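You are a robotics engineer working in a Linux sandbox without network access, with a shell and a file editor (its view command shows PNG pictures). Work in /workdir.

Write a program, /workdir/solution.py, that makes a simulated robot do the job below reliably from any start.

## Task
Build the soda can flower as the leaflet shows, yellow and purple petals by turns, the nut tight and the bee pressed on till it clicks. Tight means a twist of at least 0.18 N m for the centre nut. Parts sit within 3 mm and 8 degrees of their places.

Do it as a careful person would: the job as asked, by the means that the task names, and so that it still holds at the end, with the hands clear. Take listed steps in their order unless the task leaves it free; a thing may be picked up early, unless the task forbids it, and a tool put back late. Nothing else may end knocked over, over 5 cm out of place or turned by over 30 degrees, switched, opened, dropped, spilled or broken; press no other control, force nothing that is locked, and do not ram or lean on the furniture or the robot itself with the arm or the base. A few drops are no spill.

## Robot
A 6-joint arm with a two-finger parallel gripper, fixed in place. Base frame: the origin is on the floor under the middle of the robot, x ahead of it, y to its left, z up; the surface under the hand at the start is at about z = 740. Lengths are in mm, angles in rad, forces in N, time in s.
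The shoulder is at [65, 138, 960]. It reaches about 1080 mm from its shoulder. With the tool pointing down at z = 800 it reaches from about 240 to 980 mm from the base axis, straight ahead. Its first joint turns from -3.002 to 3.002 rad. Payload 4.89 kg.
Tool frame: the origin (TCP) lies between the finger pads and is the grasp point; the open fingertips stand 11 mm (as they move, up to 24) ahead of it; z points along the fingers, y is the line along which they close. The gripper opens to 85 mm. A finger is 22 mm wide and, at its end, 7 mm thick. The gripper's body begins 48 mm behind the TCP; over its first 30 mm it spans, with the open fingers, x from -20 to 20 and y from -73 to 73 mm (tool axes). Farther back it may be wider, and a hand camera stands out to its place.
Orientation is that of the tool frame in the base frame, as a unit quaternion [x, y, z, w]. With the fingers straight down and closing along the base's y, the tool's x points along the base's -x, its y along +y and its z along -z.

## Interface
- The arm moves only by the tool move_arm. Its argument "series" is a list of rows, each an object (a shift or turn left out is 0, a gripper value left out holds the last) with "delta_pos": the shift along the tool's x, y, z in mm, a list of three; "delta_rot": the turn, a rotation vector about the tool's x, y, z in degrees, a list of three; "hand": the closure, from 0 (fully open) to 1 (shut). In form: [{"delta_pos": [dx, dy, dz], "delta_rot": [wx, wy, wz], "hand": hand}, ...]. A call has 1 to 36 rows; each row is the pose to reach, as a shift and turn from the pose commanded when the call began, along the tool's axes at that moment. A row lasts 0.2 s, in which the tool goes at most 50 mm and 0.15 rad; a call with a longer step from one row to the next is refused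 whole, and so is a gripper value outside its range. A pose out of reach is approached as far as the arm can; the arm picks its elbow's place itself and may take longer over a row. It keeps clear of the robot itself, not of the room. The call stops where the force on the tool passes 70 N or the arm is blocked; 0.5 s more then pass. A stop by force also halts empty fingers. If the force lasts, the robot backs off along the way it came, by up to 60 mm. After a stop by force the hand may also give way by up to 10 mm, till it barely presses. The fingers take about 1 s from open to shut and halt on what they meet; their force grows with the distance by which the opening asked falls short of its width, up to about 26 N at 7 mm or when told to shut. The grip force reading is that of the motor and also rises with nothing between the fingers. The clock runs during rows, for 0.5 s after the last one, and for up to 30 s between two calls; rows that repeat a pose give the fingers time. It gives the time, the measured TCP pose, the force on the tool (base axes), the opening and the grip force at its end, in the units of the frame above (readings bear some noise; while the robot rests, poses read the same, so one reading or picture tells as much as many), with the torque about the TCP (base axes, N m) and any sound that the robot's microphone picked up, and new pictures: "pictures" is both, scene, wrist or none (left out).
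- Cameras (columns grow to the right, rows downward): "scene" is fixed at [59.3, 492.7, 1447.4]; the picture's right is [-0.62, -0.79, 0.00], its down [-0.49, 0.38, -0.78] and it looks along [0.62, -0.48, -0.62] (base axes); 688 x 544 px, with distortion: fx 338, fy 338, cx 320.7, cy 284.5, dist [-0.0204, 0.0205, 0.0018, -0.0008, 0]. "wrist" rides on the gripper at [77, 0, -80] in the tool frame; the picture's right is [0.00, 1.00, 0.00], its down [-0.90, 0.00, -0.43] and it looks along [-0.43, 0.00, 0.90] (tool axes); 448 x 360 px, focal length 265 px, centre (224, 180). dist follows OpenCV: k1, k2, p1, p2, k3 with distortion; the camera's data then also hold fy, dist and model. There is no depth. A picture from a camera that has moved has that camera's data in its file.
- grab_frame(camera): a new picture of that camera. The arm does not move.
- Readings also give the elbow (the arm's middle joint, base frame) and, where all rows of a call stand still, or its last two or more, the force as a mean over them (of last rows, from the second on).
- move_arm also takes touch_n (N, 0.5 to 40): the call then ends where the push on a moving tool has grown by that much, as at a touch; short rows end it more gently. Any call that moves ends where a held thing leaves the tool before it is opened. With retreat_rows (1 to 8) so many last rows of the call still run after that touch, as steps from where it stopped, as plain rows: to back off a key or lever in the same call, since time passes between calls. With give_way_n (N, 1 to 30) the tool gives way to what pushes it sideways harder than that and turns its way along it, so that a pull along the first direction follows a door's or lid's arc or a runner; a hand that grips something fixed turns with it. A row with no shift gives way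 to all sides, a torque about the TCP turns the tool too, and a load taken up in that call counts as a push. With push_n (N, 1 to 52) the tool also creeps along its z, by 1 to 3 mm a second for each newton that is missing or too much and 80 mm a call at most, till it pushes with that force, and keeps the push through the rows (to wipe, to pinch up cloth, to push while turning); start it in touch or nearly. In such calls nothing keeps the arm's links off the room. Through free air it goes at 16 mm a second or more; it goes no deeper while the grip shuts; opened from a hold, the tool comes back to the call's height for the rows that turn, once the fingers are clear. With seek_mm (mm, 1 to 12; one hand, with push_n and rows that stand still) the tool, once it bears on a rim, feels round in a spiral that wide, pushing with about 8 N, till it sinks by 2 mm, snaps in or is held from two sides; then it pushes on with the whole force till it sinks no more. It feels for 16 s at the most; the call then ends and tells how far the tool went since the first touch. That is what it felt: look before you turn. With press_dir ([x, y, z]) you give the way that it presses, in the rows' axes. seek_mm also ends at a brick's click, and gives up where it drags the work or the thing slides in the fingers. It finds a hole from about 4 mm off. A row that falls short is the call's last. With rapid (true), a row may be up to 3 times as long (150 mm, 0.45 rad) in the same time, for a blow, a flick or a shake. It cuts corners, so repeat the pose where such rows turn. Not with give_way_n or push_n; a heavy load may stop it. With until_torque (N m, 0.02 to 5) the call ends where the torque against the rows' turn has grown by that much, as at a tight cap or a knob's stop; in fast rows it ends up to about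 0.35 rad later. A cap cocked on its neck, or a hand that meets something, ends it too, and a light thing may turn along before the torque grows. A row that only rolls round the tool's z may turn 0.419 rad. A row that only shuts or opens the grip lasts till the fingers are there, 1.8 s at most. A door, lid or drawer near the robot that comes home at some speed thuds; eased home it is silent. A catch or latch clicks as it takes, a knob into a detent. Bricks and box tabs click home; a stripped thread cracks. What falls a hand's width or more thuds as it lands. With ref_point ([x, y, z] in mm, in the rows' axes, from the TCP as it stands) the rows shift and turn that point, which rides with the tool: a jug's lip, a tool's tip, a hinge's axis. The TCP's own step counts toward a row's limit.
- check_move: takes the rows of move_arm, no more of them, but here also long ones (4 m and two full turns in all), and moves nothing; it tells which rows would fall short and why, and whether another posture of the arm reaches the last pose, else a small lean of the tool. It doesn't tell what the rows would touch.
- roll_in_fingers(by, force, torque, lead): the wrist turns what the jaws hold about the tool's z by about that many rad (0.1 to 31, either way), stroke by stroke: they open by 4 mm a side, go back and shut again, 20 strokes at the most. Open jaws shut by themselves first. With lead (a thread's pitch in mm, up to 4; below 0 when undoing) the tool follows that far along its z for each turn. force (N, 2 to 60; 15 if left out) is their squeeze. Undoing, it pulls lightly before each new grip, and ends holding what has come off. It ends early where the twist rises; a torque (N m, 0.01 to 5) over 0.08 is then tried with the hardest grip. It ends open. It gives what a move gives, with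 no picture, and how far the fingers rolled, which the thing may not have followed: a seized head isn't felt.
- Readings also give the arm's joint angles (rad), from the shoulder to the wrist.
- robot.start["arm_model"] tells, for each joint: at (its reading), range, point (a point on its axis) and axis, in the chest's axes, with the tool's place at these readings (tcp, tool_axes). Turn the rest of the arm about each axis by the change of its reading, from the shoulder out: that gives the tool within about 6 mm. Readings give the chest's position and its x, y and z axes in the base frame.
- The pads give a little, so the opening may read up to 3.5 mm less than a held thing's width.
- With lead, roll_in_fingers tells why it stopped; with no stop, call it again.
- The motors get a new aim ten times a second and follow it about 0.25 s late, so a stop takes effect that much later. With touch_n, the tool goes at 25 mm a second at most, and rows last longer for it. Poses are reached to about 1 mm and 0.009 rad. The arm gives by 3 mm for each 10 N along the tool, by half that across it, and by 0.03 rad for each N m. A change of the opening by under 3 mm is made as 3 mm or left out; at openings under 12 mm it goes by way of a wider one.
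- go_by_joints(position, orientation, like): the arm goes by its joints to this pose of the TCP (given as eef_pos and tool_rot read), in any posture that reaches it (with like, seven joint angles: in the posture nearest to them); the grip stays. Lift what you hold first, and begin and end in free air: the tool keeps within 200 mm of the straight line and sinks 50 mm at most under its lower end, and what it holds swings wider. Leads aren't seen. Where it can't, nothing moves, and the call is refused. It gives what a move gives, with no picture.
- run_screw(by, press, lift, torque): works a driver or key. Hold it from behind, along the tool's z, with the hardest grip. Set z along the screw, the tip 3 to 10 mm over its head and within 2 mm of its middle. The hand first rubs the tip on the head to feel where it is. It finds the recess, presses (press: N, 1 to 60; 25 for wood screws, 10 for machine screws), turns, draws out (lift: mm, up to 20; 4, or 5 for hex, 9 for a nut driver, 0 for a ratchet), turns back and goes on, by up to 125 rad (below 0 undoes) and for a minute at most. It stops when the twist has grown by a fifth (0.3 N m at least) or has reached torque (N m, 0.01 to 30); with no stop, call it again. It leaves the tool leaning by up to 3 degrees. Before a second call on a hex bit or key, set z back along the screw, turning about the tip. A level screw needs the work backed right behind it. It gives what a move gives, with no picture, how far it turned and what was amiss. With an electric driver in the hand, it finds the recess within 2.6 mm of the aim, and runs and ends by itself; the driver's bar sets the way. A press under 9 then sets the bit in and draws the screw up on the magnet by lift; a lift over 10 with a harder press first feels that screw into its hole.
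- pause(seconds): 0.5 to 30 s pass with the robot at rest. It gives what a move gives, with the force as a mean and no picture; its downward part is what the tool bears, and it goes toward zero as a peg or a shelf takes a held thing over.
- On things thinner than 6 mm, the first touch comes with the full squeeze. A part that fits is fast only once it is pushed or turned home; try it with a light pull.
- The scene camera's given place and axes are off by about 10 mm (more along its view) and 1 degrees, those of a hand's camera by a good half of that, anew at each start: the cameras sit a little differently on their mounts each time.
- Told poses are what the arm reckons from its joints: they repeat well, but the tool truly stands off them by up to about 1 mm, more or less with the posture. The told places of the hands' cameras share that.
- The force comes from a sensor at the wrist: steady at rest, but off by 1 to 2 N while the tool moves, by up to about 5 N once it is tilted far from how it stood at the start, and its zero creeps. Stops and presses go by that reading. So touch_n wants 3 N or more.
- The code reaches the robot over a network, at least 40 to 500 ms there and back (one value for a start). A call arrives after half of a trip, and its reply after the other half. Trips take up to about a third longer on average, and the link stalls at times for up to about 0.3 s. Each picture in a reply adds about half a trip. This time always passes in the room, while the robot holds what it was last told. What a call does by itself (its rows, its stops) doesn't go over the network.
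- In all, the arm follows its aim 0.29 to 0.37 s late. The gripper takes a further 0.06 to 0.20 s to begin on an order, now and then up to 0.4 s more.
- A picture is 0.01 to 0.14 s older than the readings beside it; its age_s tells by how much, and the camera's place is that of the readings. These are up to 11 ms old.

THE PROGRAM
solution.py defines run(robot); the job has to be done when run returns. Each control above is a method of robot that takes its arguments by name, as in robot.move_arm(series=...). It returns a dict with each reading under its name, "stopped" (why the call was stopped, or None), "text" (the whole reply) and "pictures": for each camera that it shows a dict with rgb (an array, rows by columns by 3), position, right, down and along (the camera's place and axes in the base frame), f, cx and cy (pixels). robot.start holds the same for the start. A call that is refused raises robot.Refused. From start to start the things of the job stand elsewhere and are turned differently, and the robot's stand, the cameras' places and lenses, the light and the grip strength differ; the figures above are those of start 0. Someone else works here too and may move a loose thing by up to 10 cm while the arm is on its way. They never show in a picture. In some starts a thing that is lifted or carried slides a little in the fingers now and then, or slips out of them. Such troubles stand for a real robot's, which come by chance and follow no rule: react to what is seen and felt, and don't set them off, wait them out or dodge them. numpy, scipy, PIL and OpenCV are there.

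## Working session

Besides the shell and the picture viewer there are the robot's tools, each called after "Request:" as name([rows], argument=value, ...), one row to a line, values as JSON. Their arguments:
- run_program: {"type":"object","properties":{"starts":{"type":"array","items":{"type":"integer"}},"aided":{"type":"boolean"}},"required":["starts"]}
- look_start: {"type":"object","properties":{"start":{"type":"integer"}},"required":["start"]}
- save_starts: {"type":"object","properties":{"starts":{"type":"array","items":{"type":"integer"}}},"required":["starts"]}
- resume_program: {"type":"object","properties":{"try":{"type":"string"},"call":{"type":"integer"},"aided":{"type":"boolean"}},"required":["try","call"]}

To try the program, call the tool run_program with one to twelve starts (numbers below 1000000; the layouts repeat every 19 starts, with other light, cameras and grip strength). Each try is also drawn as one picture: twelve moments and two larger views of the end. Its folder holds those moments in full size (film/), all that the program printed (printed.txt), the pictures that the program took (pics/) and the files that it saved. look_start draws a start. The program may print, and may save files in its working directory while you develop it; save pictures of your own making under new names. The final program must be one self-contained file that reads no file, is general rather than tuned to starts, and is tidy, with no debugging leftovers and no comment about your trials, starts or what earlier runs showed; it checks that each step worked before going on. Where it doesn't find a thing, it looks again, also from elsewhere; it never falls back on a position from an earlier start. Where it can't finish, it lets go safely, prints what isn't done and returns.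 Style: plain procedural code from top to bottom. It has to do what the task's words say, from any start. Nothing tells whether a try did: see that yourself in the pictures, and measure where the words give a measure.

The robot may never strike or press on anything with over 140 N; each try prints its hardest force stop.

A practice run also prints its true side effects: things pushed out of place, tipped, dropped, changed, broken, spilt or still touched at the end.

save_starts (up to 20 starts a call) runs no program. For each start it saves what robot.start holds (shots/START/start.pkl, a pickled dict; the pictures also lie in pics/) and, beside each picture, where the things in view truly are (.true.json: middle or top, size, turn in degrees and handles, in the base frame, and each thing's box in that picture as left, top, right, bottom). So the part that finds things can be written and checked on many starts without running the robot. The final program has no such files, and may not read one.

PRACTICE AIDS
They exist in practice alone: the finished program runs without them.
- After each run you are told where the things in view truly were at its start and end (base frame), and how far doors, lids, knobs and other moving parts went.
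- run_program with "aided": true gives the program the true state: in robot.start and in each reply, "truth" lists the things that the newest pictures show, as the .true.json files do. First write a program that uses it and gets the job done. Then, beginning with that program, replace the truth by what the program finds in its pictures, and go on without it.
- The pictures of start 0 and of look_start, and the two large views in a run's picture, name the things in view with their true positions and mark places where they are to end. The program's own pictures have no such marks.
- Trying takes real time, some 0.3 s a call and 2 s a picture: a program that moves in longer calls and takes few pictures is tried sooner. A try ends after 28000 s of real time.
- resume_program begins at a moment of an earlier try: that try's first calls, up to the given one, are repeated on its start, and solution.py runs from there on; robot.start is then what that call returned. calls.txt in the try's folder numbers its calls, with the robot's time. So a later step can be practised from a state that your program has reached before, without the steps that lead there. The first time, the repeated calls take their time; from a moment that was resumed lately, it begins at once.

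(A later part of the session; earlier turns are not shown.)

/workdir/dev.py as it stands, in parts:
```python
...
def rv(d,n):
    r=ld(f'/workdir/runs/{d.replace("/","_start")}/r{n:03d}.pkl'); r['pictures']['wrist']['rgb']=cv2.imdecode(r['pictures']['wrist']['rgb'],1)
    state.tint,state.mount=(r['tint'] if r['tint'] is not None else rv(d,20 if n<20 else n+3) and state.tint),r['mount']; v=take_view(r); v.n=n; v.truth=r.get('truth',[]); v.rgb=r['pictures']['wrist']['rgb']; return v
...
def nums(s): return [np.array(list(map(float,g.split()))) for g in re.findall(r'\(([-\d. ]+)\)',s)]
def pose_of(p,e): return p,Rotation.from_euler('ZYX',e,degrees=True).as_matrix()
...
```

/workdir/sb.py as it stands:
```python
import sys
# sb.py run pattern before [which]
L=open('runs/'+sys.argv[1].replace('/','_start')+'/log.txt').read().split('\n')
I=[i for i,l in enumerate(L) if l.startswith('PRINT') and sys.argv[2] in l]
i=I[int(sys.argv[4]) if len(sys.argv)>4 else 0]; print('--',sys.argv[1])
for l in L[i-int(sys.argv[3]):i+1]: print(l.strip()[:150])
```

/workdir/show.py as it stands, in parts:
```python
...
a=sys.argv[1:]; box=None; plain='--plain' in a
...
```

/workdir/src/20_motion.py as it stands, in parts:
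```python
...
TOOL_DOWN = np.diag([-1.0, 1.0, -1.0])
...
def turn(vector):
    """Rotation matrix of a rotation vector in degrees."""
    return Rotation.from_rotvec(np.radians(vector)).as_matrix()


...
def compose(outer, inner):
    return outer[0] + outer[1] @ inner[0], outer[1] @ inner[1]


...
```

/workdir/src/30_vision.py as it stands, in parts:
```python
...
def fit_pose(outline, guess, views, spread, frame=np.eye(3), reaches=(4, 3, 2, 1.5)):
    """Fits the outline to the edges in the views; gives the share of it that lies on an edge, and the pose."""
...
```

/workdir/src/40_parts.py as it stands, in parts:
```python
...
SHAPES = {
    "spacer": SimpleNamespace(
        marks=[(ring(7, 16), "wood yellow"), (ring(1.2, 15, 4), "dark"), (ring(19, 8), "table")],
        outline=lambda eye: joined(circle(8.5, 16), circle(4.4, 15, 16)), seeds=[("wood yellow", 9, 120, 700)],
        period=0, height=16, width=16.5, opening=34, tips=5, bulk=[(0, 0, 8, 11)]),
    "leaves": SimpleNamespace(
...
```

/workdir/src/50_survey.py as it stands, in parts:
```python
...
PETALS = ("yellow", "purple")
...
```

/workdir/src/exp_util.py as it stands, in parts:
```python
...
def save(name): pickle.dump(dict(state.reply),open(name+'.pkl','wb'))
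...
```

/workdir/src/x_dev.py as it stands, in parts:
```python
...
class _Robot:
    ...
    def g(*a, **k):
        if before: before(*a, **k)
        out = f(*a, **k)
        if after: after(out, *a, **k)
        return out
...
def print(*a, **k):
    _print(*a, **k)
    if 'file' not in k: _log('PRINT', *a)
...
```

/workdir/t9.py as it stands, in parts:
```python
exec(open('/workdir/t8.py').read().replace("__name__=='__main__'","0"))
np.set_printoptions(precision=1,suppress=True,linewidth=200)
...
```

```bash
cd /workdir && cat src/x_dev.py src/x_exp3.py dev.py show.py pol.py ed.py; ls runs | tr '\n' ' '
```

```text
# ---- development wrapper
import pickle as _pk, time as _tm, os as _os, copy as _cp, traceback as _tb
_L = SimpleNamespace(n=0, fit=0, f=None, truth={})
def _log(*a):
    if _L.f is None: _L.f = open('log.txt', 'w')
    print(*a, file=_L.f, flush=True)
def _r(v, d=1): return '(' + ' '.join(('%.' + str(d) + 'f') % x for x in np.ravel(v)) + ')'
def _ypr(R): return Rotation.from_matrix(R).as_euler('ZYX', degrees=True)
def _ps(pose): return _r(pose[0]) + _r(_ypr(pose[1]))
class _Robot:
    def __init__(s, r): s.r = r; s.start = r.start; s.Refused = r.Refused
    def __getattr__(s, name):
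        def call(**k):
            rep = getattr(s.r, name)(**k); _L.n += 1
            heard = [l for l in rep['text'].split('\n') if l.startswith('heard')]
            st = (rep['stopped'] or '')[:110]
            if st.startswith('the force on the tool changed'): st = 'TOUCH'
            R = Rotation.from_quat(rep['tool_rot']).as_matrix() @ TOOL_DOWN
            _log('    #%d %.0fs' % (_L.n, rep['time_s']), name[:4], 'T' if 'touch_n' in k else '', _r(rep['eef_pos']), _r(_ypr(R), 0), 'F', _r(rep['wrist_force']), 'g', rep['finger_gap'], 'PIC' if rep.get('pictures') else '', st, *heard)
            if rep.get('pictures'):
                q = dict(rep); q['pictures'] = {'wrist': dict(rep['pictures']['wrist'])}
                q['pictures']['wrist']['rgb'] = cv2.imencode('.png', q['pictures']['wrist']['rgb'])[1]
                q['mount'], q['tint'] = state.mount, state.tint
                _pk.dump(q, open('r%03d.pkl' % _L.n, 'wb'))
            _L.last = rep
            return rep
        return call
def _wrap(name, before=None, after=None):
    f = globals()[name]
    def g(*a, **k):
        if before: before(*a, **k)
        out = f(*a, **k)
        if after: after(out, *a, **k)
        return out
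    globals()[name] = g
def _tv(out, reply): out.n = _L.n if reply is _L.last else -1; out.truth = reply.get('truth', [])
_wrap('take_view', after=_tv)
def _near(views, p):
    T = [t for v in views for t in getattr(v, 'truth', [])]
    if not T: return ''
    t = min(T, key=lambda t: np.linalg.norm(np.array(t['centre']) - p))
    return 'truth %s %s yaw %s tilt %s' % (t['name'][:8], _r(t['centre']), t.get('yaw'), t.get('tilt')) if np.linalg.norm(np.array(t['centre']) - p) < 60 else ''
def _fp(out, outline, guess, views, *a, **k):
    if getattr(_L, 'quiet', 0): return
    _L.last_fit = out
    _pk.dump([(v.n, project(v, visible_outline(outline, out[1], v)[0])) for v in views], open('f%03d_%d.pkl' % (_L.n, _L.fit), 'wb')); _L.fit += 1
    _log('   fit%d' % (_L.fit - 1), 'share %.2f' % out[0], _ps(out[1]), 'moved', _r(out[1][0] - guess[0]), _r(Rotation.from_matrix(out[1][1] @ guess[1].T).as_rotvec(degrees=True)))
_wrap('fit_pose', after=_fp)
def _q(d):
    def f(*a, **k): _L.quiet = getattr(_L, 'quiet', 0) + d
    return f
for _n in ('find_parts', 'calibrate', 'track_hub'): _wrap(_n, _q(1), _q(-1))
_wrap('calibrate', after=lambda out, *a: _log('  calib', out, _r(state.mount, 2)))
_wrap('take_stock', after=lambda out, *a: _log('  stock', *['%s%s%.2f' % (p.kind[:3], _r(p.pose[0], 0), p.score) for p in state.loose]))
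_wrap('recheck', after=lambda out, part, views: _log('  recheck %.2f' % part.score, _near(views, middle_of(part.kind, part.pose))))
_wrap('check_hold', lambda part, v: _log('  held before', _ps((part.held[0], TOOL_DOWN @ part.held[1]))), lambda out, part, v: _log('  held after ', _ps((part.held[0], TOOL_DOWN @ part.held[1]))))
_wrap('stem_top', after=lambda out, v: _log('  stem', _r(out - state.stand)))
_wrap('track_flower', after=lambda out, views: _log('  track', out, _ps(hub_pose()) if 'hub' in state.built else _r(state.stand), _near(views, level(state.stand, 890 if 'hub' in state.built else 837))))
def _ck():
    _pk.dump({k: v for k, v in vars(state).items() if k not in ('robot', 'reply')}, open('ck%03d.pkl' % _L.n, 'wb'))
_wrap('do_step', lambda name, kind: (_log('STEP', name, kind, '#%d' % _L.n), _ck()))
_wrap('pick_up', lambda part, *a: _log(' pick', part.kind, _ps(part.pose)))
for _n in ('put_down', 'recover', 'find_flower', 'thread', 'set_petal', 'let_go'): _wrap(_n, lambda *a, _n=_n: _log(' ' + _n))
_print = print
def print(*a, **k):
    _print(*a, **k)
    if 'file' not in k: _log('PRINT', *a)
_run = run
def run(robot):
    try: _run(_Robot(robot))
    except Exception: _log(_tb.format_exc()); _print(_tb.format_exc()[-600:])
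    _print('calls', _L.n, 'time', _L.last['time_s'])

def _petals(rep):
    return ' '.join('%s%d:%d/%d' % (t['name'][0], t['yaw'], t['centre'][2], t['tilt']) for t in rep.get('truth', []) if 'petal' in t['name'] and t['centre'][2] > 780)
def _poll(tag, rep=None):
    rep = rep or state.robot.r.grab_frame(camera='wrist')
    _log('   POLL', tag, rep.get('time_s'), _petals(rep), *[l for l in rep['text'].split('\n') if l.startswith('heard')], [(t['centre'], t['yaw'], t['tilt']) for t in rep['truth'] if 'hub' in t['name']])
_S = int(_os.getcwd().split('start')[-1])
_V = {8: 2, 6: 2, 12: 2, 13: 2, 4: 5, 15: 5, 0: 5, 3: 11, 16: 11, 1: 11, 2: 0.3, 10: 0.3}[_S]
def set_petal(part):
    index, _ = best_place(places_for(part.kind), 0, imbalance)
    for height in (24, 16):
        line_up(shifted(slot_pose(index, hub_pose()), height * UP))
    _poll('pre', state.reply)
    seat = slot_pose(index, hub_pose())
    settle(holding_at(shifted(seat, 13.5 * UP)), part.held[0] + part.held[1] @ TAB_END)
    F0 = np.array(state.reply['wrist_force'])
    if _V < 10: move(holding_at(shifted(seat, (12 - _V) * UP)), step=1.5)
    else:
        move(holding_at(shifted(seat, 6 * UP)), step=1.5)
        move(holding_at(compose(seat, (np.array([0.4, 0, 0.9]), attitude(0, 4)))), step=1.5)
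    rel = compose(inverse(seat), compose(tool_pose(), part.held))
    _log('VARIANT', _V, 's%d' % index, _r(rel[0] + rel[1] @ TAB_END), 'F', _r(seat[1].T @ (state.reply['wrist_force'] - F0)))
    state.built[index] = part.kind, shifted(seat, -state.stand)
    _poll('in')
    let_go(18, 30); _poll('up', state.reply)
    take_reply(state.robot.pause(seconds=2), state.aim); _poll('wait')
import glob,sys,time,pickle
for f in sorted(glob.glob('/workdir/src/[0-9]*.py')): exec(compile(open(f).read(),f,'exec'))
from tl import ld,sheet
PAL=np.uint8([(120,150,120),(255,255,255),(160,160,170),(230,180,120),(255,240,0),(0,200,0),(170,0,220),(110,50,20),(255,90,40),(0,0,0),(0,0,120)])
def pal(v):
    l=v.labels; im=PAL[np.log2(np.maximum(l&1023,1)).astype(int)].copy(); im[l&1024>0]//=2; im[l==HIDDEN]=(0,0,120); return im
def load(s,names=None):
    R=[ld(f'/workdir/data/{s}/s{k}.pkl') for k in range(15)]
    state.tint=table_tint([r['pictures']['wrist']['rgb'] for r in R[:10]]); state.mount=np.zeros(6)
    state.shoulder=np.array([60,0,960.])
    return [take_view(r) for r in R]
def rgb(v): return v.smooth.clip(0,255).astype(np.uint8)
def crop(v,p,outl=(),half=60,s=3,img=None):
    c=project(v,np.array(p,float)); im=cv2.getRectSubPix(rgb(v) if img is None else img,(2*half,2*half),tuple(map(float,c)))
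    im=cv2.resize(im,None,fx=s,fy=s,interpolation=cv2.INTER_CUBIC)
    for o,pose in outl:
        for u,w in (project(v,visible_outline(o,pose,v)[0])-c+half)*s-.5: cv2.circle(im,(int(round(u)),int(round(w))),1,(255,0,0),-1)
    return im
def rv(d,n):
    r=ld(f'/workdir/runs/{d.replace("/","_start")}/r{n:03d}.pkl'); r['pictures']['wrist']['rgb']=cv2.imdecode(r['pictures']['wrist']['rgb'],1)
    state.tint,state.mount=(r['tint'] if r['tint'] is not None else rv(d,20 if n<20 else n+3) and state.tint),r['mount']; v=take_view(r); v.n=n; v.truth=r.get('truth',[]); v.rgb=r['pictures']['wrist']['rgb']; return v
import re
def nums(s): return [np.array(list(map(float,g.split()))) for g in re.findall(r'\(([-\d. ]+)\)',s)]
def pose_of(p,e): return p,Rotation.from_euler('ZYX',e,degrees=True).as_matrix()
def holds(d):
    """(n, held before, hub fit) for first in-hand petal views of a run"""
    L=open(f'/workdir/runs/{d.replace("/","_start")}/log.txt').read().split('\n'); out=[]; kind=None; n=0; first=False
    for i,l in enumerate(L):
        if l.startswith(' pick'): kind=l.split()[1]; first=True
        if l.startswith('    #'): n=int(l.split()[0][1:])
        if l.startswith('  held before') and first:
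            first=False; p,e=nums(l); p,R=pose_of(p,e); out.append((kind,n,(p,TOOL_DOWN@R),pose_of(*nums(L[i+3])[:2])))
    return out
def resid(v,points,tangents,reach=3):
    pix,nrm,w=edges_near(v,points,tangents,reach); e=((pix-project(v,points))*nrm).sum(1)
    return np.where((w>0.3)&(labels_at(v,points)!=HIDDEN),e,np.nan),nrm
import sys,glob,pickle,numpy as np,cv2
from tl import sheet
# show.py run ncol scale n1 n2 ... [--box x0 y0 x1 y1] [--plain]
a=sys.argv[1:]; box=None; plain='--plain' in a
if plain: a.remove('--plain')
if '--box' in a: i=a.index('--box'); box=list(map(int,a[i+1:i+5])); del a[i:i+5]
d=glob.glob('runs/'+a[0].replace('/','_start'))[0]; ncol=int(a[1]); s=float(a[2]); ims=[]
for n in map(int,a[3:]):
    r=pickle.load(open(f'{d}/r{n:03d}.pkl','rb')); im=cv2.imdecode(r['pictures']['wrist']['rgb'],1)
    x0,y0,x1,y1=box or (0,0,448,360)
    im=cv2.resize(im[y0:y1,x0:x1],None,fx=s,fy=s,interpolation=cv2.INTER_CUBIC if s>1 else cv2.INTER_AREA)
    if not plain:
        for f in sorted(glob.glob(f'{d}/f{n:03d}_*.pkl'))+sorted(glob.glob(f'{d}/f{n+1:03d}_*.pkl')):
            for m,px in pickle.load(open(f,'rb')):
                if m==n:
                    for u,v in (px-[x0,y0]+.5)*s-.5: cv2.circle(im,(int(round(u)),int(round(v))),1,(255,0,0),-1)
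    ims.append(im)
sheet(ims,ncol,'v/a.png',1,False,a[3:])
import sys,re
for d in sys.argv[1:]:
    print('\n==',d,end=''); last=None
    for l in open(d+'/log.txt'):
        l=l.rstrip()
        if l.startswith('STEP') and l.split()[2] in ('yellow','purple','dome','nut','bee'): print('\n'+l.split()[2][:2],end=' ')
        elif l.startswith('VARIANT'): print('[',*l.split()[2:],']',end=' ')
        elif l.startswith('MISS'): print('MISS',end=' ')
        elif 'POLL' in l:
            P=re.findall(r'[yp](-?\d+):(\d+)/(\d+)',l); tag=l.split()[1]
            odd=['%s/%s'%p[1:] for p in P if not(int(p[1])<=895 and int(p[2])<=8) and not (tag in('pre','in') and int(p[2])<=4 and int(p[1])>896 and p==max(P,key=lambda p:int(p[1])))]
            h=re.findall(r'\(\[[-\d., ]+ (\d+)\.0\], ([-\d]+)\.0, (\d+)\)',l)
            s=(len(P),odd,h)
            if s!=last: print(tag,len(P),*odd,*['h%s,%s,%s'%(x[0][1:],x[1],x[2]) for x in h],end='; ')
            last=s
            if 'heard' in l: print('THUD@'+tag,end=' ')
        elif 'heard' in l: print('THUD#',end=' ')
import re
def sub(f,a,b,cnt=1):
    f='/workdir/src/'+f; s=open(f).read(); assert a in s,(f,a); open(f,'w').write(s.replace(a,b) if cnt==0 else s.replace(a,b,cnt))
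def func(f,name,new):
    f='/workdir/src/'+f; s=open(f).read(); i=s.index('\ndef '+name+'(')+1; m=re.search(r'\n\n\n|\Z',s[i:])
    open(f,'w').write(s[:i]+new.strip('\n')+(s[i+m.start():] or '\n') if new.strip() else s[:i]+s[i+m.end():])
002_start1 003_start0 004_start13 005_start13 006_start13 007_start13 008_start13 009_start13 010_start13 011_start13 012_start13 013_start13 014_start13 016_start0 016_start1 016_start2 016_start3 016_start4 016_start5 016_start6 016_start7 016_start8 016_start9 017_start10 017_start11 017_start12 017_start13 017_start14 017_start15 017_start16 017_start17 017_start18 018_start4 018_start6 018_start8 019_start15 019_start25 019_start27 019_start3 019_start6 019_start8 020_start8 021_start0 021_start1 021_start2 021_start3 021_start4 021_start5 022_start0 022_start1 022_start10 022_start12 022_start13 022_start15 022_start16 022_start2 022_start3 022_start4 022_start6 022_start8 
```

View /workdir/start0/pics/000_scene.png

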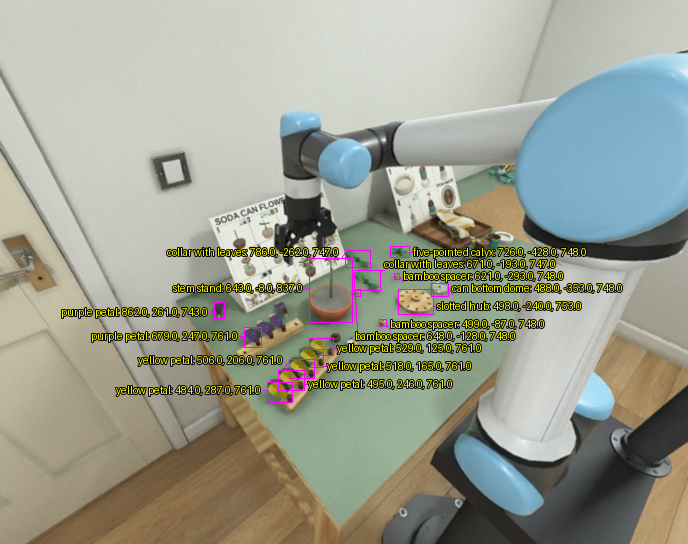

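```bash
cd /workdir && python3 pol.py runs/022_start4 runs/022_start8 runs/022_start6 runs/022_start12 runs/022_start13 | cut -c1-330; ls runs/022_start4 | grep -v pkl
```

```text
== runs/022_start4
ye pre 1 h92,101,0; [ s8 (-0.1 0.0 -4.3) F (-0.3 -0.7 -0.1) ] 
ye pre 2 h92,101,0; [ s2 (-0.3 0.2 -4.9) F (0.1 -0.4 0.2) ] 
ye pre 3 h92,101,0; [ s6 (-0.1 0.0 -5.1) F (-0.4 0.5 -0.5) ] in 3 h92,100,0; 
ye pre 4 h92,100,0; [ s0 (-0.7 -0.0 -4.9) F (0.1 -0.5 0.6) ] 
ye pre 5 h92,100,0; [ s4 (-0.2 -0.3 -5.0) F (-0.3 0.6 0.4) ] 
pu [ s9 (0.4 0.1 -4.9) F (-0.6 0.1 -0.4) ] 
pu [ s5 (0.1 -0.2 -5.2) F (-0.4 0.5 -0.9) ] 
pu pre 6 h92,100,0; [ s1 (-0.2 -0.2 -5.1) F (-0.7 0.0 0.3) ] 
pu pre 7 h92,100,0; [ s7 (0.0 0.1 -4.9) F (-0.8 0.7 0.7) ] 
pu [ s3 (-0.2 -0.2 -5.0) F (-0.3 0.3 1.0) ] 
do 
nu 
be THUD# 
== runs/022_start8THUD# 
ye pre 1 h92,-82,0; [ s8 (-0.6 0.1 -2.3) F (0.2 0.2 0.5) ] 
ye pre 2 h92,-82,0; [ s4 (0.0 0.1 -2.3) F (0.2 -0.1 -0.1) ] 
ye pre 3 h92,-82,0; [ s0 (0.0 -0.1 -2.3) F (-0.5 0.1 0.1) ] 
ye pre 4 h92,-82,0; [ s2 (-0.3 0.5 -1.6) F (0.3 0.2 -0.4) ] 
ye pre 5 h92,-82,0; [ s6 (-0.1 -0.0 -2.6) F (0.2 -0.2 0.1) ] 
pu [ s9 (-0.2 -0.3 -2.3) F (0.2 -0.2 0.7) ] in 5 896/3 h93,-82,1; THUD# THUD# up 2 h92,-81,0; THUD@up 
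pu [ s5 (0.0 -0.0 -2.0) F (0.3 0.1 0.3) ] 
pu [ s1 (-0.2 -0.1 -2.1) F (0.4 0.5 0.7) ] in 2 h93,-81,1; up 2 h92,-81,0; 
pu pre 3 h92,-81,0; [ s7 (-0.2 -0.0 -1.6) F (-0.1 0.2 0.3) ] 
pu pre 4 h92,-81,0; [ s3 (-0.2 0.3 -2.3) F (0.5 -0.3 0.1) ] 
do 
nu 
be THUD# 
== runs/022_start6THUD# 
== runs/022_start12
ye pre 1 h92,-173,0; [ s0 (0.1 0.1 -2.0) F (0.3 -0.2 0.1) ] 
ye pre 2 h92,-173,0; [ s6 (0.1 0.1 -2.1) F (0.2 -0.3 0.2) ] 
ye pre 3 h92,-173,0; [ s2 (0.1 0.1 -2.3) F (0.6 0.2 0.1) ] 
ye pre 4 h92,-173,0; [ s8 (-0.1 0.2 -2.2) F (-0.6 -0.2 -0.1) ] 
ye pre 5 h92,-173,0; [ s4 (-0.0 0.2 -2.1) F (0.0 -0.1 0.4) ] 
pu [ s9 (0.1 -0.3 -1.9) F (-0.3 0.1 0.8) ] 
pu [ s3 (0.0 0.4 -1.9) F (-0.4 -0.1 0.6) ] 
pu [ s7 (-0.1 -0.2 -1.8) F (-0.1 -0.2 0.3) ] in 5 h92,-174,0; 
pu pre 6 h92,-174,0; [ s1 (0.2 -0.2 -2.4) F (-0.1 -0.1 0.2) ] 
pu pre 7 h92,-174,0; [ s5 (-0.0 0.1 -1.8) F (0.1 -0.2 0.4) ] 
do THUD# 
nu THUD# 
be THUD# 
== runs/022_start13THUD# 
ye pre 1 h92,-78,0; [ s8 (-0.2 -0.2 -1.6) F (-0.4 0.2 -0.1) ] 
ye pre 2 h92,-78,0; [ s2 (-0.4 0.2 -1.4) F (0.9 -0.1 -0.3) ] 
ye pre 3 h92,-78,0; [ s6 (-0.2 -0.3 -1.6) F (0.9 0.5 0.3) ] 
ye pre 4 h92,-78,0; [ s0 (-0.2 -0.2 -2.1) F (0.6 -0.4 1.2) ] in 4 h92,-78,1; up 4 896/5 h92,-76,0; wait 4 908/12 h92,-75,0; 
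ye pre 5 h92,-75,0; [ s4 (0.1 -0.0 -1.4) F (-0.8 -0.5 -0.4) ] 
pu [ s9 (0.0 0.2 -2.3) F (0.1 0.5 0.3) ] in 5 h92,-74,0; 
pu pre 6 h92,-74,0; [ s5 (0.1 0.9 -1.8) F (0.1 -0.1 0.0) ] 
pu pre 7 h92,-74,0; [ s1 (-0.1 -0.2 -1.4) F (-0.6 0.1 1.0) ] 
pu [ s7 (0.1 -0.2 -1.9) F (0.4 -0.1 0.1) ] in 7 h92,-74,1; THUD# up 3 896/3 897/3 h93,-78,1; THUD@up THUD# wait 2 h92,-80,0; 
pu pre 3 h92,-80,0; [ s3 (0.1 0.0 -1.4) F (-0.2 0.4 -0.2) ] in 3 896/5 h93,-80,2; THUD# up 2 907/90 h92,-80,0; 
do 
nu 
be 
calls.txt
film
film.png
log.txt
pics
printed.txt
solution.py
```

```bash
cd /workdir && grep -h -B0 -A3 "held before" runs/022_start*/log.txt | grep -A1 -B1 fit | awk '/fit/{print}' | awk '{print $3}' | sort -n | uniq -c | head -30 | tr '\n' ';'; echo; for s in 10 15 6 3 16 2; do echo "== $s"; grep -n "PRINT" runs/022_start$s/log.txt | cut -c1-100; done; python3 show.py 022/10 2 1.5 162 117; cp v/a.png v/b.png; python3 show.py 022/6 2 1.5 75; cp v/a.png v/c.png; python3 show.py 022/2 3 1.2 35 37; python3 -c "
from PIL import Image
ims=[Image.open(f'v/{n}.png') for n in 'bca']
W=max(i.width for i in ims); H=sum(i.height for i in ims)
o=Image.new('RGB',(W,H)); y=0
for i in ims: o.paste(i,(0,y)); y+=i.height
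o.save('v/a.png')"
```

```text
      2 0.32;      1 0.39;      1 0.41;      1 0.42;      4 0.43;      1 0.44;      2 0.45;      1 0.46;      3 0.47;      2 0.48;      2 0.49;      1 0.50;      5 0.51;      7 0.52;      4 0.53;      2 0.54;      5 0.55;      2 0.56;      6 0.57;      6 0.58;      3 0.59;      4 0.60;      5 0.61;     10 0.62;      4 0.63;      3 0.64;      9 0.65;      2 0.66;      4 0.67;      5 0.68;
== 10
226:PRINT Setback: the calyx is not where it was
306:PRINT Setback: the hub has slid in the fingers
360:PRINT Setback: the hub has slid in the fingers
414:PRINT Setback: the hub has slid in the fingers
468:PRINT Setback: the hub has slid in the fingers
522:PRINT Setback: the hub has slid in the fingers
523:PRINT Not done from the hub on: the hub has slid in the fingers
== 15
192:PRINT Setback: the flower is not where it was
345:PRINT Setback: the hub has slid in the fingers
399:PRINT Setback: the hub has slid in the fingers
453:PRINT Setback: the hub has slid in the fingers
1027:PRINT Setback: the nut did not go onto the stem
1093:PRINT Setback: the nut has slid in the fingers
1094:PRINT Not done from the nut on: the nut has slid in the fingers
== 6
138:PRINT Setback: the spacer has slid in the fingers
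256:PRINT Setback: the spacer slipped out of the fingers
282:PRINT Setback: no spacer is in sight
308:PRINT Setback: no spacer is in sight
334:PRINT Setback: no spacer is in sight
360:PRINT Setback: no spacer is in sight
361:PRINT Not done from the spacer on: no spacer is in sight
== 3
179:PRINT Setback: the leaves is not where it was
323:PRINT Setback: the hub has slid in the fingers
852:PRINT Not done from the bee on: the nut does not get tight
== 16
73:PRINT Setback: the flower is not where it was
274:PRINT Setback: the calyx is not where it was
797:PRINT Setback: the dome slipped out of the fingers
965:PRINT The flower is built.
== 2
60:PRINT Setback: the bee is not where it was
94:PRINT Setback: the bee is not where it was
128:PRINT Setback: the bee is not where it was
162:PRINT Setback: the bee is not where it was
196:PRINT Setback: the bee is not where it was
230:PRINT Setback: the bee is not where it was
231:PRINT Not done from the spacer on: the bee is not where it was
```

View /workdir/v/a.png

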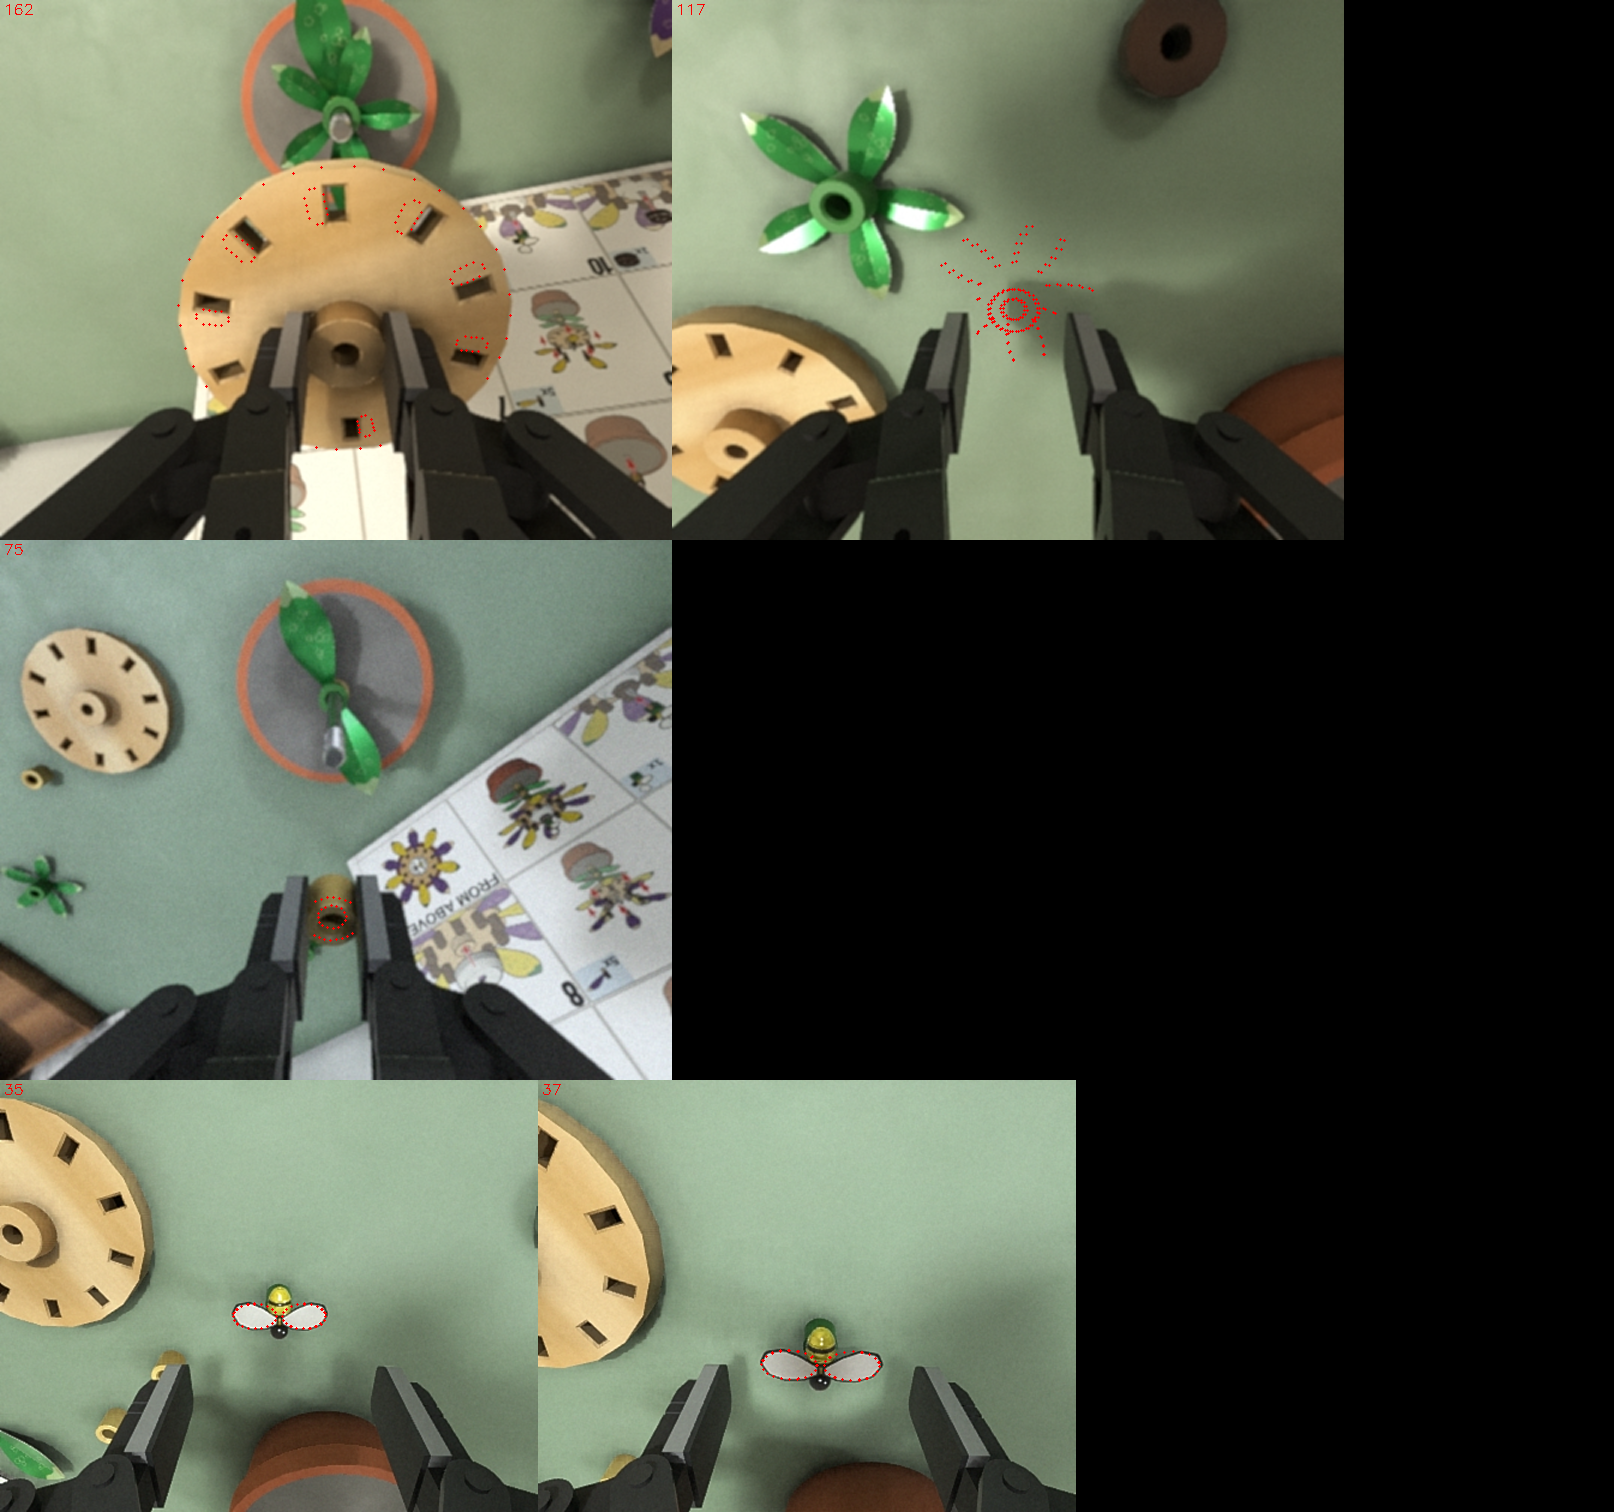

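```bash
cd /workdir && cat > t11.py <<'EOF'
from dev import *
import itertools
def allholds(d):
    L=open(f'/workdir/runs/{d.replace("/","_start")}/log.txt').read().split('\n'); out=[]; kind=None; n=0; first=False
    for i,l in enumerate(L):
        if l.startswith(' pick'): kind=l.split()[1]; first=True
        if l.startswith('    #'): n=int(l.split()[0][1:])
        if l.startswith('  held before') and first:
            first=False; p,e=nums(l); p,R=pose_of(p,e); out.append((kind,n,(p,TOOL_DOWN@R)))
    return out
if __name__=='__main__':
  for s in (6,3,16,15,10):
    d=f'022/{s}'
    for kind,n,held in allholds(d):
        if kind in PETALS: continue
        v=rv(d,n); tool=v.p,v.R; g=compose(tool,held); sh=SHAPES[kind]
        res=[]
        for dx,dz,pi,ya in itertools.product((0,-3,3),(0,-3,3),(0,-10,10),(0,-6,6) if sh.period else (0,)):
            gg=(g[0]+v.R@[dx,0,dz], turn(v.R@[0,pi,ya])@g[1])
            share,pose=fit_pose(sh.outline,gg,[v],[2,0.3,2,0.3,5,3 if sh.period else .01],v.R)
            res.append((share,pose))
        s0=res[0][0]; share,pose=max(res,key=lambda r:r[0])
        f=lambda pose:(np.round(v.R.T@(pose[0]-g[0]),1),np.round(v.R.T@Rotation.from_matrix(pose[1]@g[1].T).as_rotvec(degrees=True),1))
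        print(d,n,kind,'%.2f'%s0,*f(res[0][1]),'best %.2f'%share,*f(pose))
EOF
python3 t11.py
```

```text
022/6 43 spacer 0.81 [-0.2 -0.  -0. ] [ 0.   2.2 -0. ] best 0.81 [-0.2 -0.  -0. ] [ 0.   2.2 -0. ]
022/6 61 leaves 0.87 [0.  0.  0.7] [ 0.  -0.4  0. ] best 0.88 [-0.2  0.1  0.9] [ 0.1 -0.9 -0.2]
022/6 75 spacer 0.65 [-1.3 -0.1 -1.5] [-0.  -1.3 -0. ] best 0.87 [-4.1 -0.   1.9] [-0.   2.7  0. ]
022/6 109 spacer 0.84 [0.2 0.  0.7] [ 0.   4.3 -0. ] best 0.84 [0.2 0.  0.7] [ 0.   4.3 -0. ]
022/6 125 leaves 0.48 [ 0.1 -0.  -0. ] [0.  1.2 0.4] best 0.89 [-0.6  0.1  0.2] [ 0.1 -0.8 -5.4]
022/3 56 spacer 0.84 [ 0.7 -0.   1. ] [-0.   4.2  0. ] best 0.84 [ 0.7 -0.   1. ] [-0.   4.2  0. ]
022/3 71 leaves 0.81 [-0.5 -0.1  1. ] [-0.  -0.3 -0.1] best 0.87 [-0.5 -0.1  1.3] [ 0.   0.  -0.2]
022/3 89 spacer 0.73 [0.3 0.  0.6] [ 0.   2.3 -0. ] best 0.81 [-1.  -0.   2.4] [ 0.   2.2 -0. ]
022/3 125 leaves 0.81 [-0.1 -0.1  0.9] [-0.  -0.3  0.2] best 0.81 [-0.1 -0.1  0.9] [-0.  -0.3  0.2]
022/3 142 spacer 0.68 [ 0.4 -0.1  0.8] [-0.   2.7  0. ] best 0.74 [-0.2 -0.   2.3] [-0.   5.1 -0. ]
022/3 156 calyx 0.72 [-0.7 -0.   1.2] [ 0.   2.4 -0. ] best 0.81 [-3.1 -0.2  3.6] [-0.  -1.   0.4]
022/3 173 hub 0.89 [ 0.1 -0.1  3.6] [-0.1 -0.5 -1.4] best 0.92 [ 0.2 -0.1  3.7] [ 0.  -0.1 -1.4]
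022/3 207 hub 0.86 [ 0.1 -0.2  0.4] [ 0.  -0.1 -0. ] best 0.88 [ 0.2 -0.2  0.2] [ 0.  -0.1 -0. ]
022/3 398 dome 0.86 [-1.  -0.1  1.6] [-0.   2.4  0. ] best 0.89 [-2.7 -0.1  3.1] [-0.   0.1  0. ]
022/3 413 nut 0.79 [-0.5  0.  -0.3] [ 0.   0.9 -0. ] best 0.89 [ 1.4  0.  -2. ] [0.  5.7 0. ]
022/16 42 spacer 0.90 [ 0.3 -0.1  0.5] [-0.   3.2  0. ] best 0.90 [ 0.3 -0.1  0.5] [-0.   3.2  0. ]
022/16 76 spacer 0.77 [ 0.1 -0.2  0.5] [-0.1  2.7  0. ] best 0.87 [-2.5 -0.1  1.8] [-0.  -2.9  0. ]
022/16 90 leaves 0.86 [ 0.5 -0.2  0.3] [-0.  -0.2  0. ] best 0.87 [ 0.7 -0.2  0.2] [-0.   0.2  0. ]
022/16 106 spacer 0.97 [ 0.3 -0.1  0.5] [-0.   3.1  0. ] best 0.97 [ 0.3 -0.1  0.5] [-0.   3.1  0. ]
022/16 122 leaves 0.89 [-0.2 -0.2  0.6] [ 0.  -0.7 -0.1] best 0.89 [-0.2 -0.2  0.6] [ 0.  -0.7 -0.1]
022/16 139 spacer 0.91 [ 0.2 -0.   0.5] [-0.   2.9  0. ] best 0.91 [ 0.2 -0.   0.5] [-0.   2.9  0. ]
022/16 173 calyx 0.55 [-0.2  0.   0.2] [-0.   0.3 -0.3] best 0.76 [-0.3 -0.1 -0.5] [ 1.  -2.1 13.7]
022/16 187 hub 0.87 [ 0.1 -0.2  0.1] [-0.1 -0.1  0.1] best 0.88 [ 0.1 -0.2  0. ] [-0.1 -0.1  0.1]
022/16 432 dome 0.82 [-1.1 -0.1  1.5] [-0.1  0.8  0. ] best 0.89 [-1.9 -0.1  1.1] [-0. -2.  0.]
022/16 446 nut 0.95 [-0.6 -0.1 -1.3] [-0.  -1.2 -0. ] best 0.95 [-0.6 -0.1 -1.3] [-0.  -1.2 -0. ]
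022/16 482 bee 0.55 [ 0.3 -0.   0.5] [-0.   0.9 -0.2] best 0.71 [ 3.6 -0.1  0.4] [-0.1  7.2  0.5]
022/15 55 spacer 0.68 [ 0.  -0.1  0.3] [-0.   1.3  0. ] best 0.78 [-2.3 -0.1  1.9] [-0.  -2.4  0. ]
022/15 71 leaves 0.85 [ 0.1 -0.   0.1] [ 0.  -0.2  0.1] best 0.88 [-0.1 -0.   0.3] [ 0.  -0.2  0. ]
022/15 86 spacer 0.70 [ 0.4 -0.1  0.3] [-0.   1.9  0. ] best 0.88 [ 2.5 -0.  -1.3] [0.  5.4 0. ]
022/15 101 leaves 0.87 [ 0.4 -0.1  0.1] [ 0.  -0.2  0. ] best 0.88 [ 0.3 -0.1  0.3] [-0.  -0.2  0. ]
022/15 135 leaves 0.90 [ 0.3 -0.1 -0.1] [ 0.  -0.2 -0. ] best 0.90 [ 0.3 -0.1 -0.1] [ 0.  -0.2 -0. ]
022/15 152 spacer 0.81 [ 0.9 -0.1  0.6] [-0.   1.8  0. ] best 0.84 [ 3.6 -0.  -1.8] [0.  3.9 0. ]
022/15 168 calyx 0.79 [-1.1 -0.1  0.6] [-0.   0.9  4.1] best 0.93 [-1.2 -0.1  0.4] [ 0.3 -0.8  4.1]
022/15 183 hub 0.42 [ 0.2 -0.  -0.2] [-0.  -0.1  0.9] best 0.91 [ 0.4  0.  -0.2] [-0.  -0.1  8.2]
022/15 217 hub 0.45 [0.3 0.  0.1] [-0.  -0.1  2.3] best 0.92 [ 0.4 -0.   0.1] [-0.3 -0.3 -4.9]
022/15 251 hub 0.43 [-0.1  0.   0. ] [ 0.  -0.3  0.8] best 0.97 [-0.2 -0.   0.1] [ 0.  -0.4  8.2]
022/15 285 hub 0.47 [ 0.5 -0.  -0. ] [ 0.  -0.2  2.7] best 0.94 [ 0.6 -0.1 -0. ] [ 0.  -0.3 -4.4]
022/15 469 dome 0.75 [-0.9 -0.2  1.3] [-0.1  0.6  0. ] best 0.80 [-1.3 -0.2  1.7] [-0.1  0.1 -0. ]
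022/15 483 nut 0.92 [ 0.2 -0.  -0.1] [ 0.  -0.2 -0. ] best 0.93 [-0.9 -0.1  0.8] [-0.  -1.1 -0. ]
022/15 551 nut 0.95 [-0.   0.  -0.1] [ 0.  -0.3  0. ] best 0.97 [ 2.4  0.2 -2.4] [ 0.1  1.6 -0. ]
022/10 43 spacer 0.83 [0.3 0.1 0.7] [ 0.   4.8 -0. ] best 0.87 [ 3.   0.1 -2.3] [ 0.   6.4 -0. ]
022/10 59 leaves 0.82 [0.  0.2 0.6] [ 0.  -0.3  0.3] best 0.83 [-0.1  0.2  0.7] [ 0.  -0.5  0.3]
022/10 73 spacer 0.81 [-0.1  0.1  0.4] [ 0.   3.9 -0. ] best 0.81 [-2.9  0.1  3.4] [ 0.   1.9 -0. ]
022/10 88 leaves 0.75 [-0.2  0.2  0.6] [ 0.  -0.1  0. ] best 0.82 [0.  0.2 0.3] [ 0.  -0.1 -0. ]
022/10 104 spacer 0.80 [1.1 0.1 1.4] [ 0.   3.6 -0. ] best 0.81 [-1.6  0.1  4.3] [ 0.   1.6 -0. ]
022/10 144 calyx 0.69 [-0.3  0.1  1.4] [ 0.   2.6 -0.2] best 0.76 [-1.   0.   2.4] [0.1 1.2 0.3]
022/10 162 hub 0.43 [-0.2 -0.1  0.1] [-0.1 -0.2  0.7] best 0.88 [ 0.1 -0.  -0.4] [0.  0.1 8.1]
022/10 196 hub 0.41 [0.5 0.1 0.3] [-0.1  0.2  2. ] best 0.92 [0.6 0.1 0.2] [-0.1  0.1 -5. ]
022/10 230 hub 0.42 [-0.1  0.   0.2] [-0.1 -0.3  0.9] best 0.89 [0. 0. 0.] [-0.  -0.1  8.2]
022/10 264 hub 0.45 [0.5 0.1 0.4] [-0.   0.2  2.4] best 0.91 [0.8 0.1 0.2] [-0.1  0.  -4.6]
022/10 298 hub 0.42 [-0.1 -0.   0.3] [-0.1 -0.1  0.7] best 0.89 [ 0.1 -0.   0.1] [-0.   0.1  8. ]
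```

```bash
cd /workdir && python3 sb.py 022/15 "flower is not" 6; python3 sb.py 022/16 "flower is not" 6; for s in 0 1 3 4 6 8 10 12 13 15 16; do echo -n "$s: "; grep -B1 "^  track" runs/022_start$s/log.txt | grep fit | awk '{printf "%s ", $3}'; echo -n " | stem "; grep -B1 "^  stem" runs/022_start$s/log.txt | grep -v "^--" | awk '/fit/{printf "%s", $3} /stem/{printf "%s,%s) ", $2,$3}'; echo; done
```

```text
-- 022/15
#101 244s move  (831.1 -91.7 983.2) (-0 0 0) F (0.0 -0.7 0.2) g 18.0 PIC
held before (0.1 0.0 27.3)(179.9 -0.0 0.2)
fit34 share 0.87 (830.6 -91.7 955.8)(179.8 0.1 0.1) moved (-0.4 -0.1 -0.1) (-0.0 -0.1 -0.0)
held after  (0.5 -0.1 27.4)(179.8 0.1 0.2)
fit35 share 0.41 (767.1 -92.1 740.0)(0.0 -0.0 0.0) moved (-1.3 -0.5 0.0) (0.0 -0.0 0.0)
track False (768.4 -91.5 740.0) truth stem sta (769.0 -92.0 837.0) yaw 162.0 tilt 0
PRINT Setback: the flower is not where it was
-- 022/16
#42 105s move  (651.8 -248.6 984.7) (-29 -0 0) F (0.5 1.1 0.0) g 15.6 PIC
held before (0.2 0.0 29.2)(23.8 -0.1 -0.0)
fit9 share 0.71 (651.5 -248.4 955.3)(-5.3 0.3 0.4) moved (-0.1 -0.0 -0.1) (0.3 0.5 0.0)
held after  (0.3 -0.1 29.4)(23.8 0.4 0.2)
fit10 share 0.45 (617.5 -228.8 739.9)(-0.0 0.0 0.0) moved (-0.2 0.8 -0.1) (0.0 0.0 -0.0)
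track False (617.6 -229.6 740.0) truth stem sta (619.0 -229.0 837.0) yaw -86.0 tilt 0
PRINT Setback: the flower is not where it was
0: 0.82 0.64 0.61 0.80 0.63 0.81 0.65 0.73  | stem 0.91(-0.2,0.0) 0.48(0.0,0.0) 1.00(-0.1,0.0) 0.48(0.0,0.0) 1.00(0.1,-0.0) 0.91(0.0,-0.1) 1.00(-0.0,-0.0) 0.61(0.0,1.0) 0.78(-1.4,0.3) 
1: 0.73 0.52 0.52 0.63 0.72 0.52 0.58 0.68 0.68  | stem 0.70(0.1,0.0) 0.61(0.7,0.3) 0.74(-0.1,-0.0) 0.61(0.6,0.0) 0.87(0.1,-0.0) 0.91(0.0,-0.0) 0.91(-0.0,-0.0) 0.87(-1.4,0.5) 0.83(-1.6,0.5) 1.00(-0.6,0.4) 
3: 0.82 0.55 0.62 0.65 0.78 0.62 0.67 0.77 0.81 0.82  | stem 0.52(0.0,0.0) 0.48(0.0,0.0) 0.91(-0.0,-0.0) 0.61(0.5,0.0) 0.78(0.0,0.0) 0.87(-0.0,-0.0) 1.00(-0.0,0.0) 0.87(-1.3,1.0) 0.61(-1.4,0.3) 
4: 0.80 0.57 0.57 0.65 0.62 0.62 0.59 0.77  | stem 0.61(-0.1,0.1) 0.57(0.8,-0.0) 0.87(0.0,0.0) 0.61(1.3,0.2) 0.78(0.0,-0.0) 0.70(-0.1,0.2) 1.00(0.0,0.0) 0.74(-0.6,0.8) 0.87(-1.0,0.6) 1.00(-0.1,0.4) 
6: 0.84 0.59 0.61 0.81 0.73 0.58 0.76 0.78 0.82 0.83  | stem 0.43(0.0,0.0) 0.61(0.3,0.3) 0.87(-0.0,-0.1) 0.74(0.8,0.3) 
8: 0.71 0.61 0.58 0.62 0.56 0.74 0.72 0.72  | stem 0.83(0.0,0.1) 0.61(0.4,0.1) 0.87(-0.0,0.1) 0.57(0.3,0.1) 0.91(-0.0,0.1) 0.74(0.0,-0.1) 1.00(-0.0,0.0) 0.91(-1.0,0.6) 0.74(0.0,0.0) 0.78(-0.9,0.3) 1.00(0.0,0.4) 
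10: 0.77 0.60 0.62 0.66 0.65 0.79 0.75 0.63 0.77 0.76 0.75 0.74  | stem 0.78(-0.0,0.2) 0.52(0.0,0.0) 0.87(-0.1,0.1) 1.00(1.4,0.0) 0.87(0.0,-0.0) 0.70(-0.0,0.2) 
12: 0.68 0.51 0.55 0.52 0.55 0.54 0.61 0.71  | stem 0.65(0.1,0.2) 0.65(0.8,0.1) 0.91(-0.0,-0.0) 1.00(1.2,0.3) 0.83(-0.0,-0.0) 0.87(0.1,-0.0) 0.96(-0.1,0.1) 0.87(-0.7,0.2) 0.91(-0.6,0.1) 1.00(-0.2,0.4) 
13: 0.68 0.51 0.50 0.53 0.51 0.62 0.57 0.71  | stem 0.74(0.3,-0.1) 0.48(0.0,0.0) 0.78(0.0,-0.0) 0.43(0.0,0.0) 1.00(-0.1,0.0) 0.74(0.1,0.2) 1.00(-0.0,-0.0) 0.78(-1.2,0.4) 0.78(-1.2,-0.0) 0.91(-0.7,0.8) 
15: 0.67 0.49 0.47 0.49 0.41 0.62 0.46 0.52 0.55 0.69 0.74 0.69 0.60  | stem 0.70(0.0,-0.0) 0.57(0.3,0.4) 0.87(-0.0,-0.0) 0.70(1.3,-0.4) 0.83(-0.0,0.0) 0.87(0.0,-0.1) 1.00(0.0,-0.0) 0.70(-0.9,0.9) 0.13(0.0,0.0) 0.13(0.0,0.0) 0.09(0.0,0.0) 0.30(0.0,0.0) 0.52(0.0,0.0) 0.61(-0.3,0.9) 0.65(-0.7,0.7) 
16: 0.66 0.45 0.60 0.47 0.51 0.62 0.58 0.56 0.61 0.59 0.58  | stem 0.61(-0.0,0.0) 0.35(0.0,0.0) 0.74(-0.1,0.1) 0.87(0.0,-0.0) 0.91(-0.0,-0.0) 0.74(0.4,-0.5) 0.91(0.2,-0.2) 0.87(-0.7,-0.0) 0.87(-1.1,-0.1) 0.74(-1.0,-0.2) 0.91(-0.9,-0.1) 0.83(-1.1,-0.2) 1.00(-0.4,0.7) 
```

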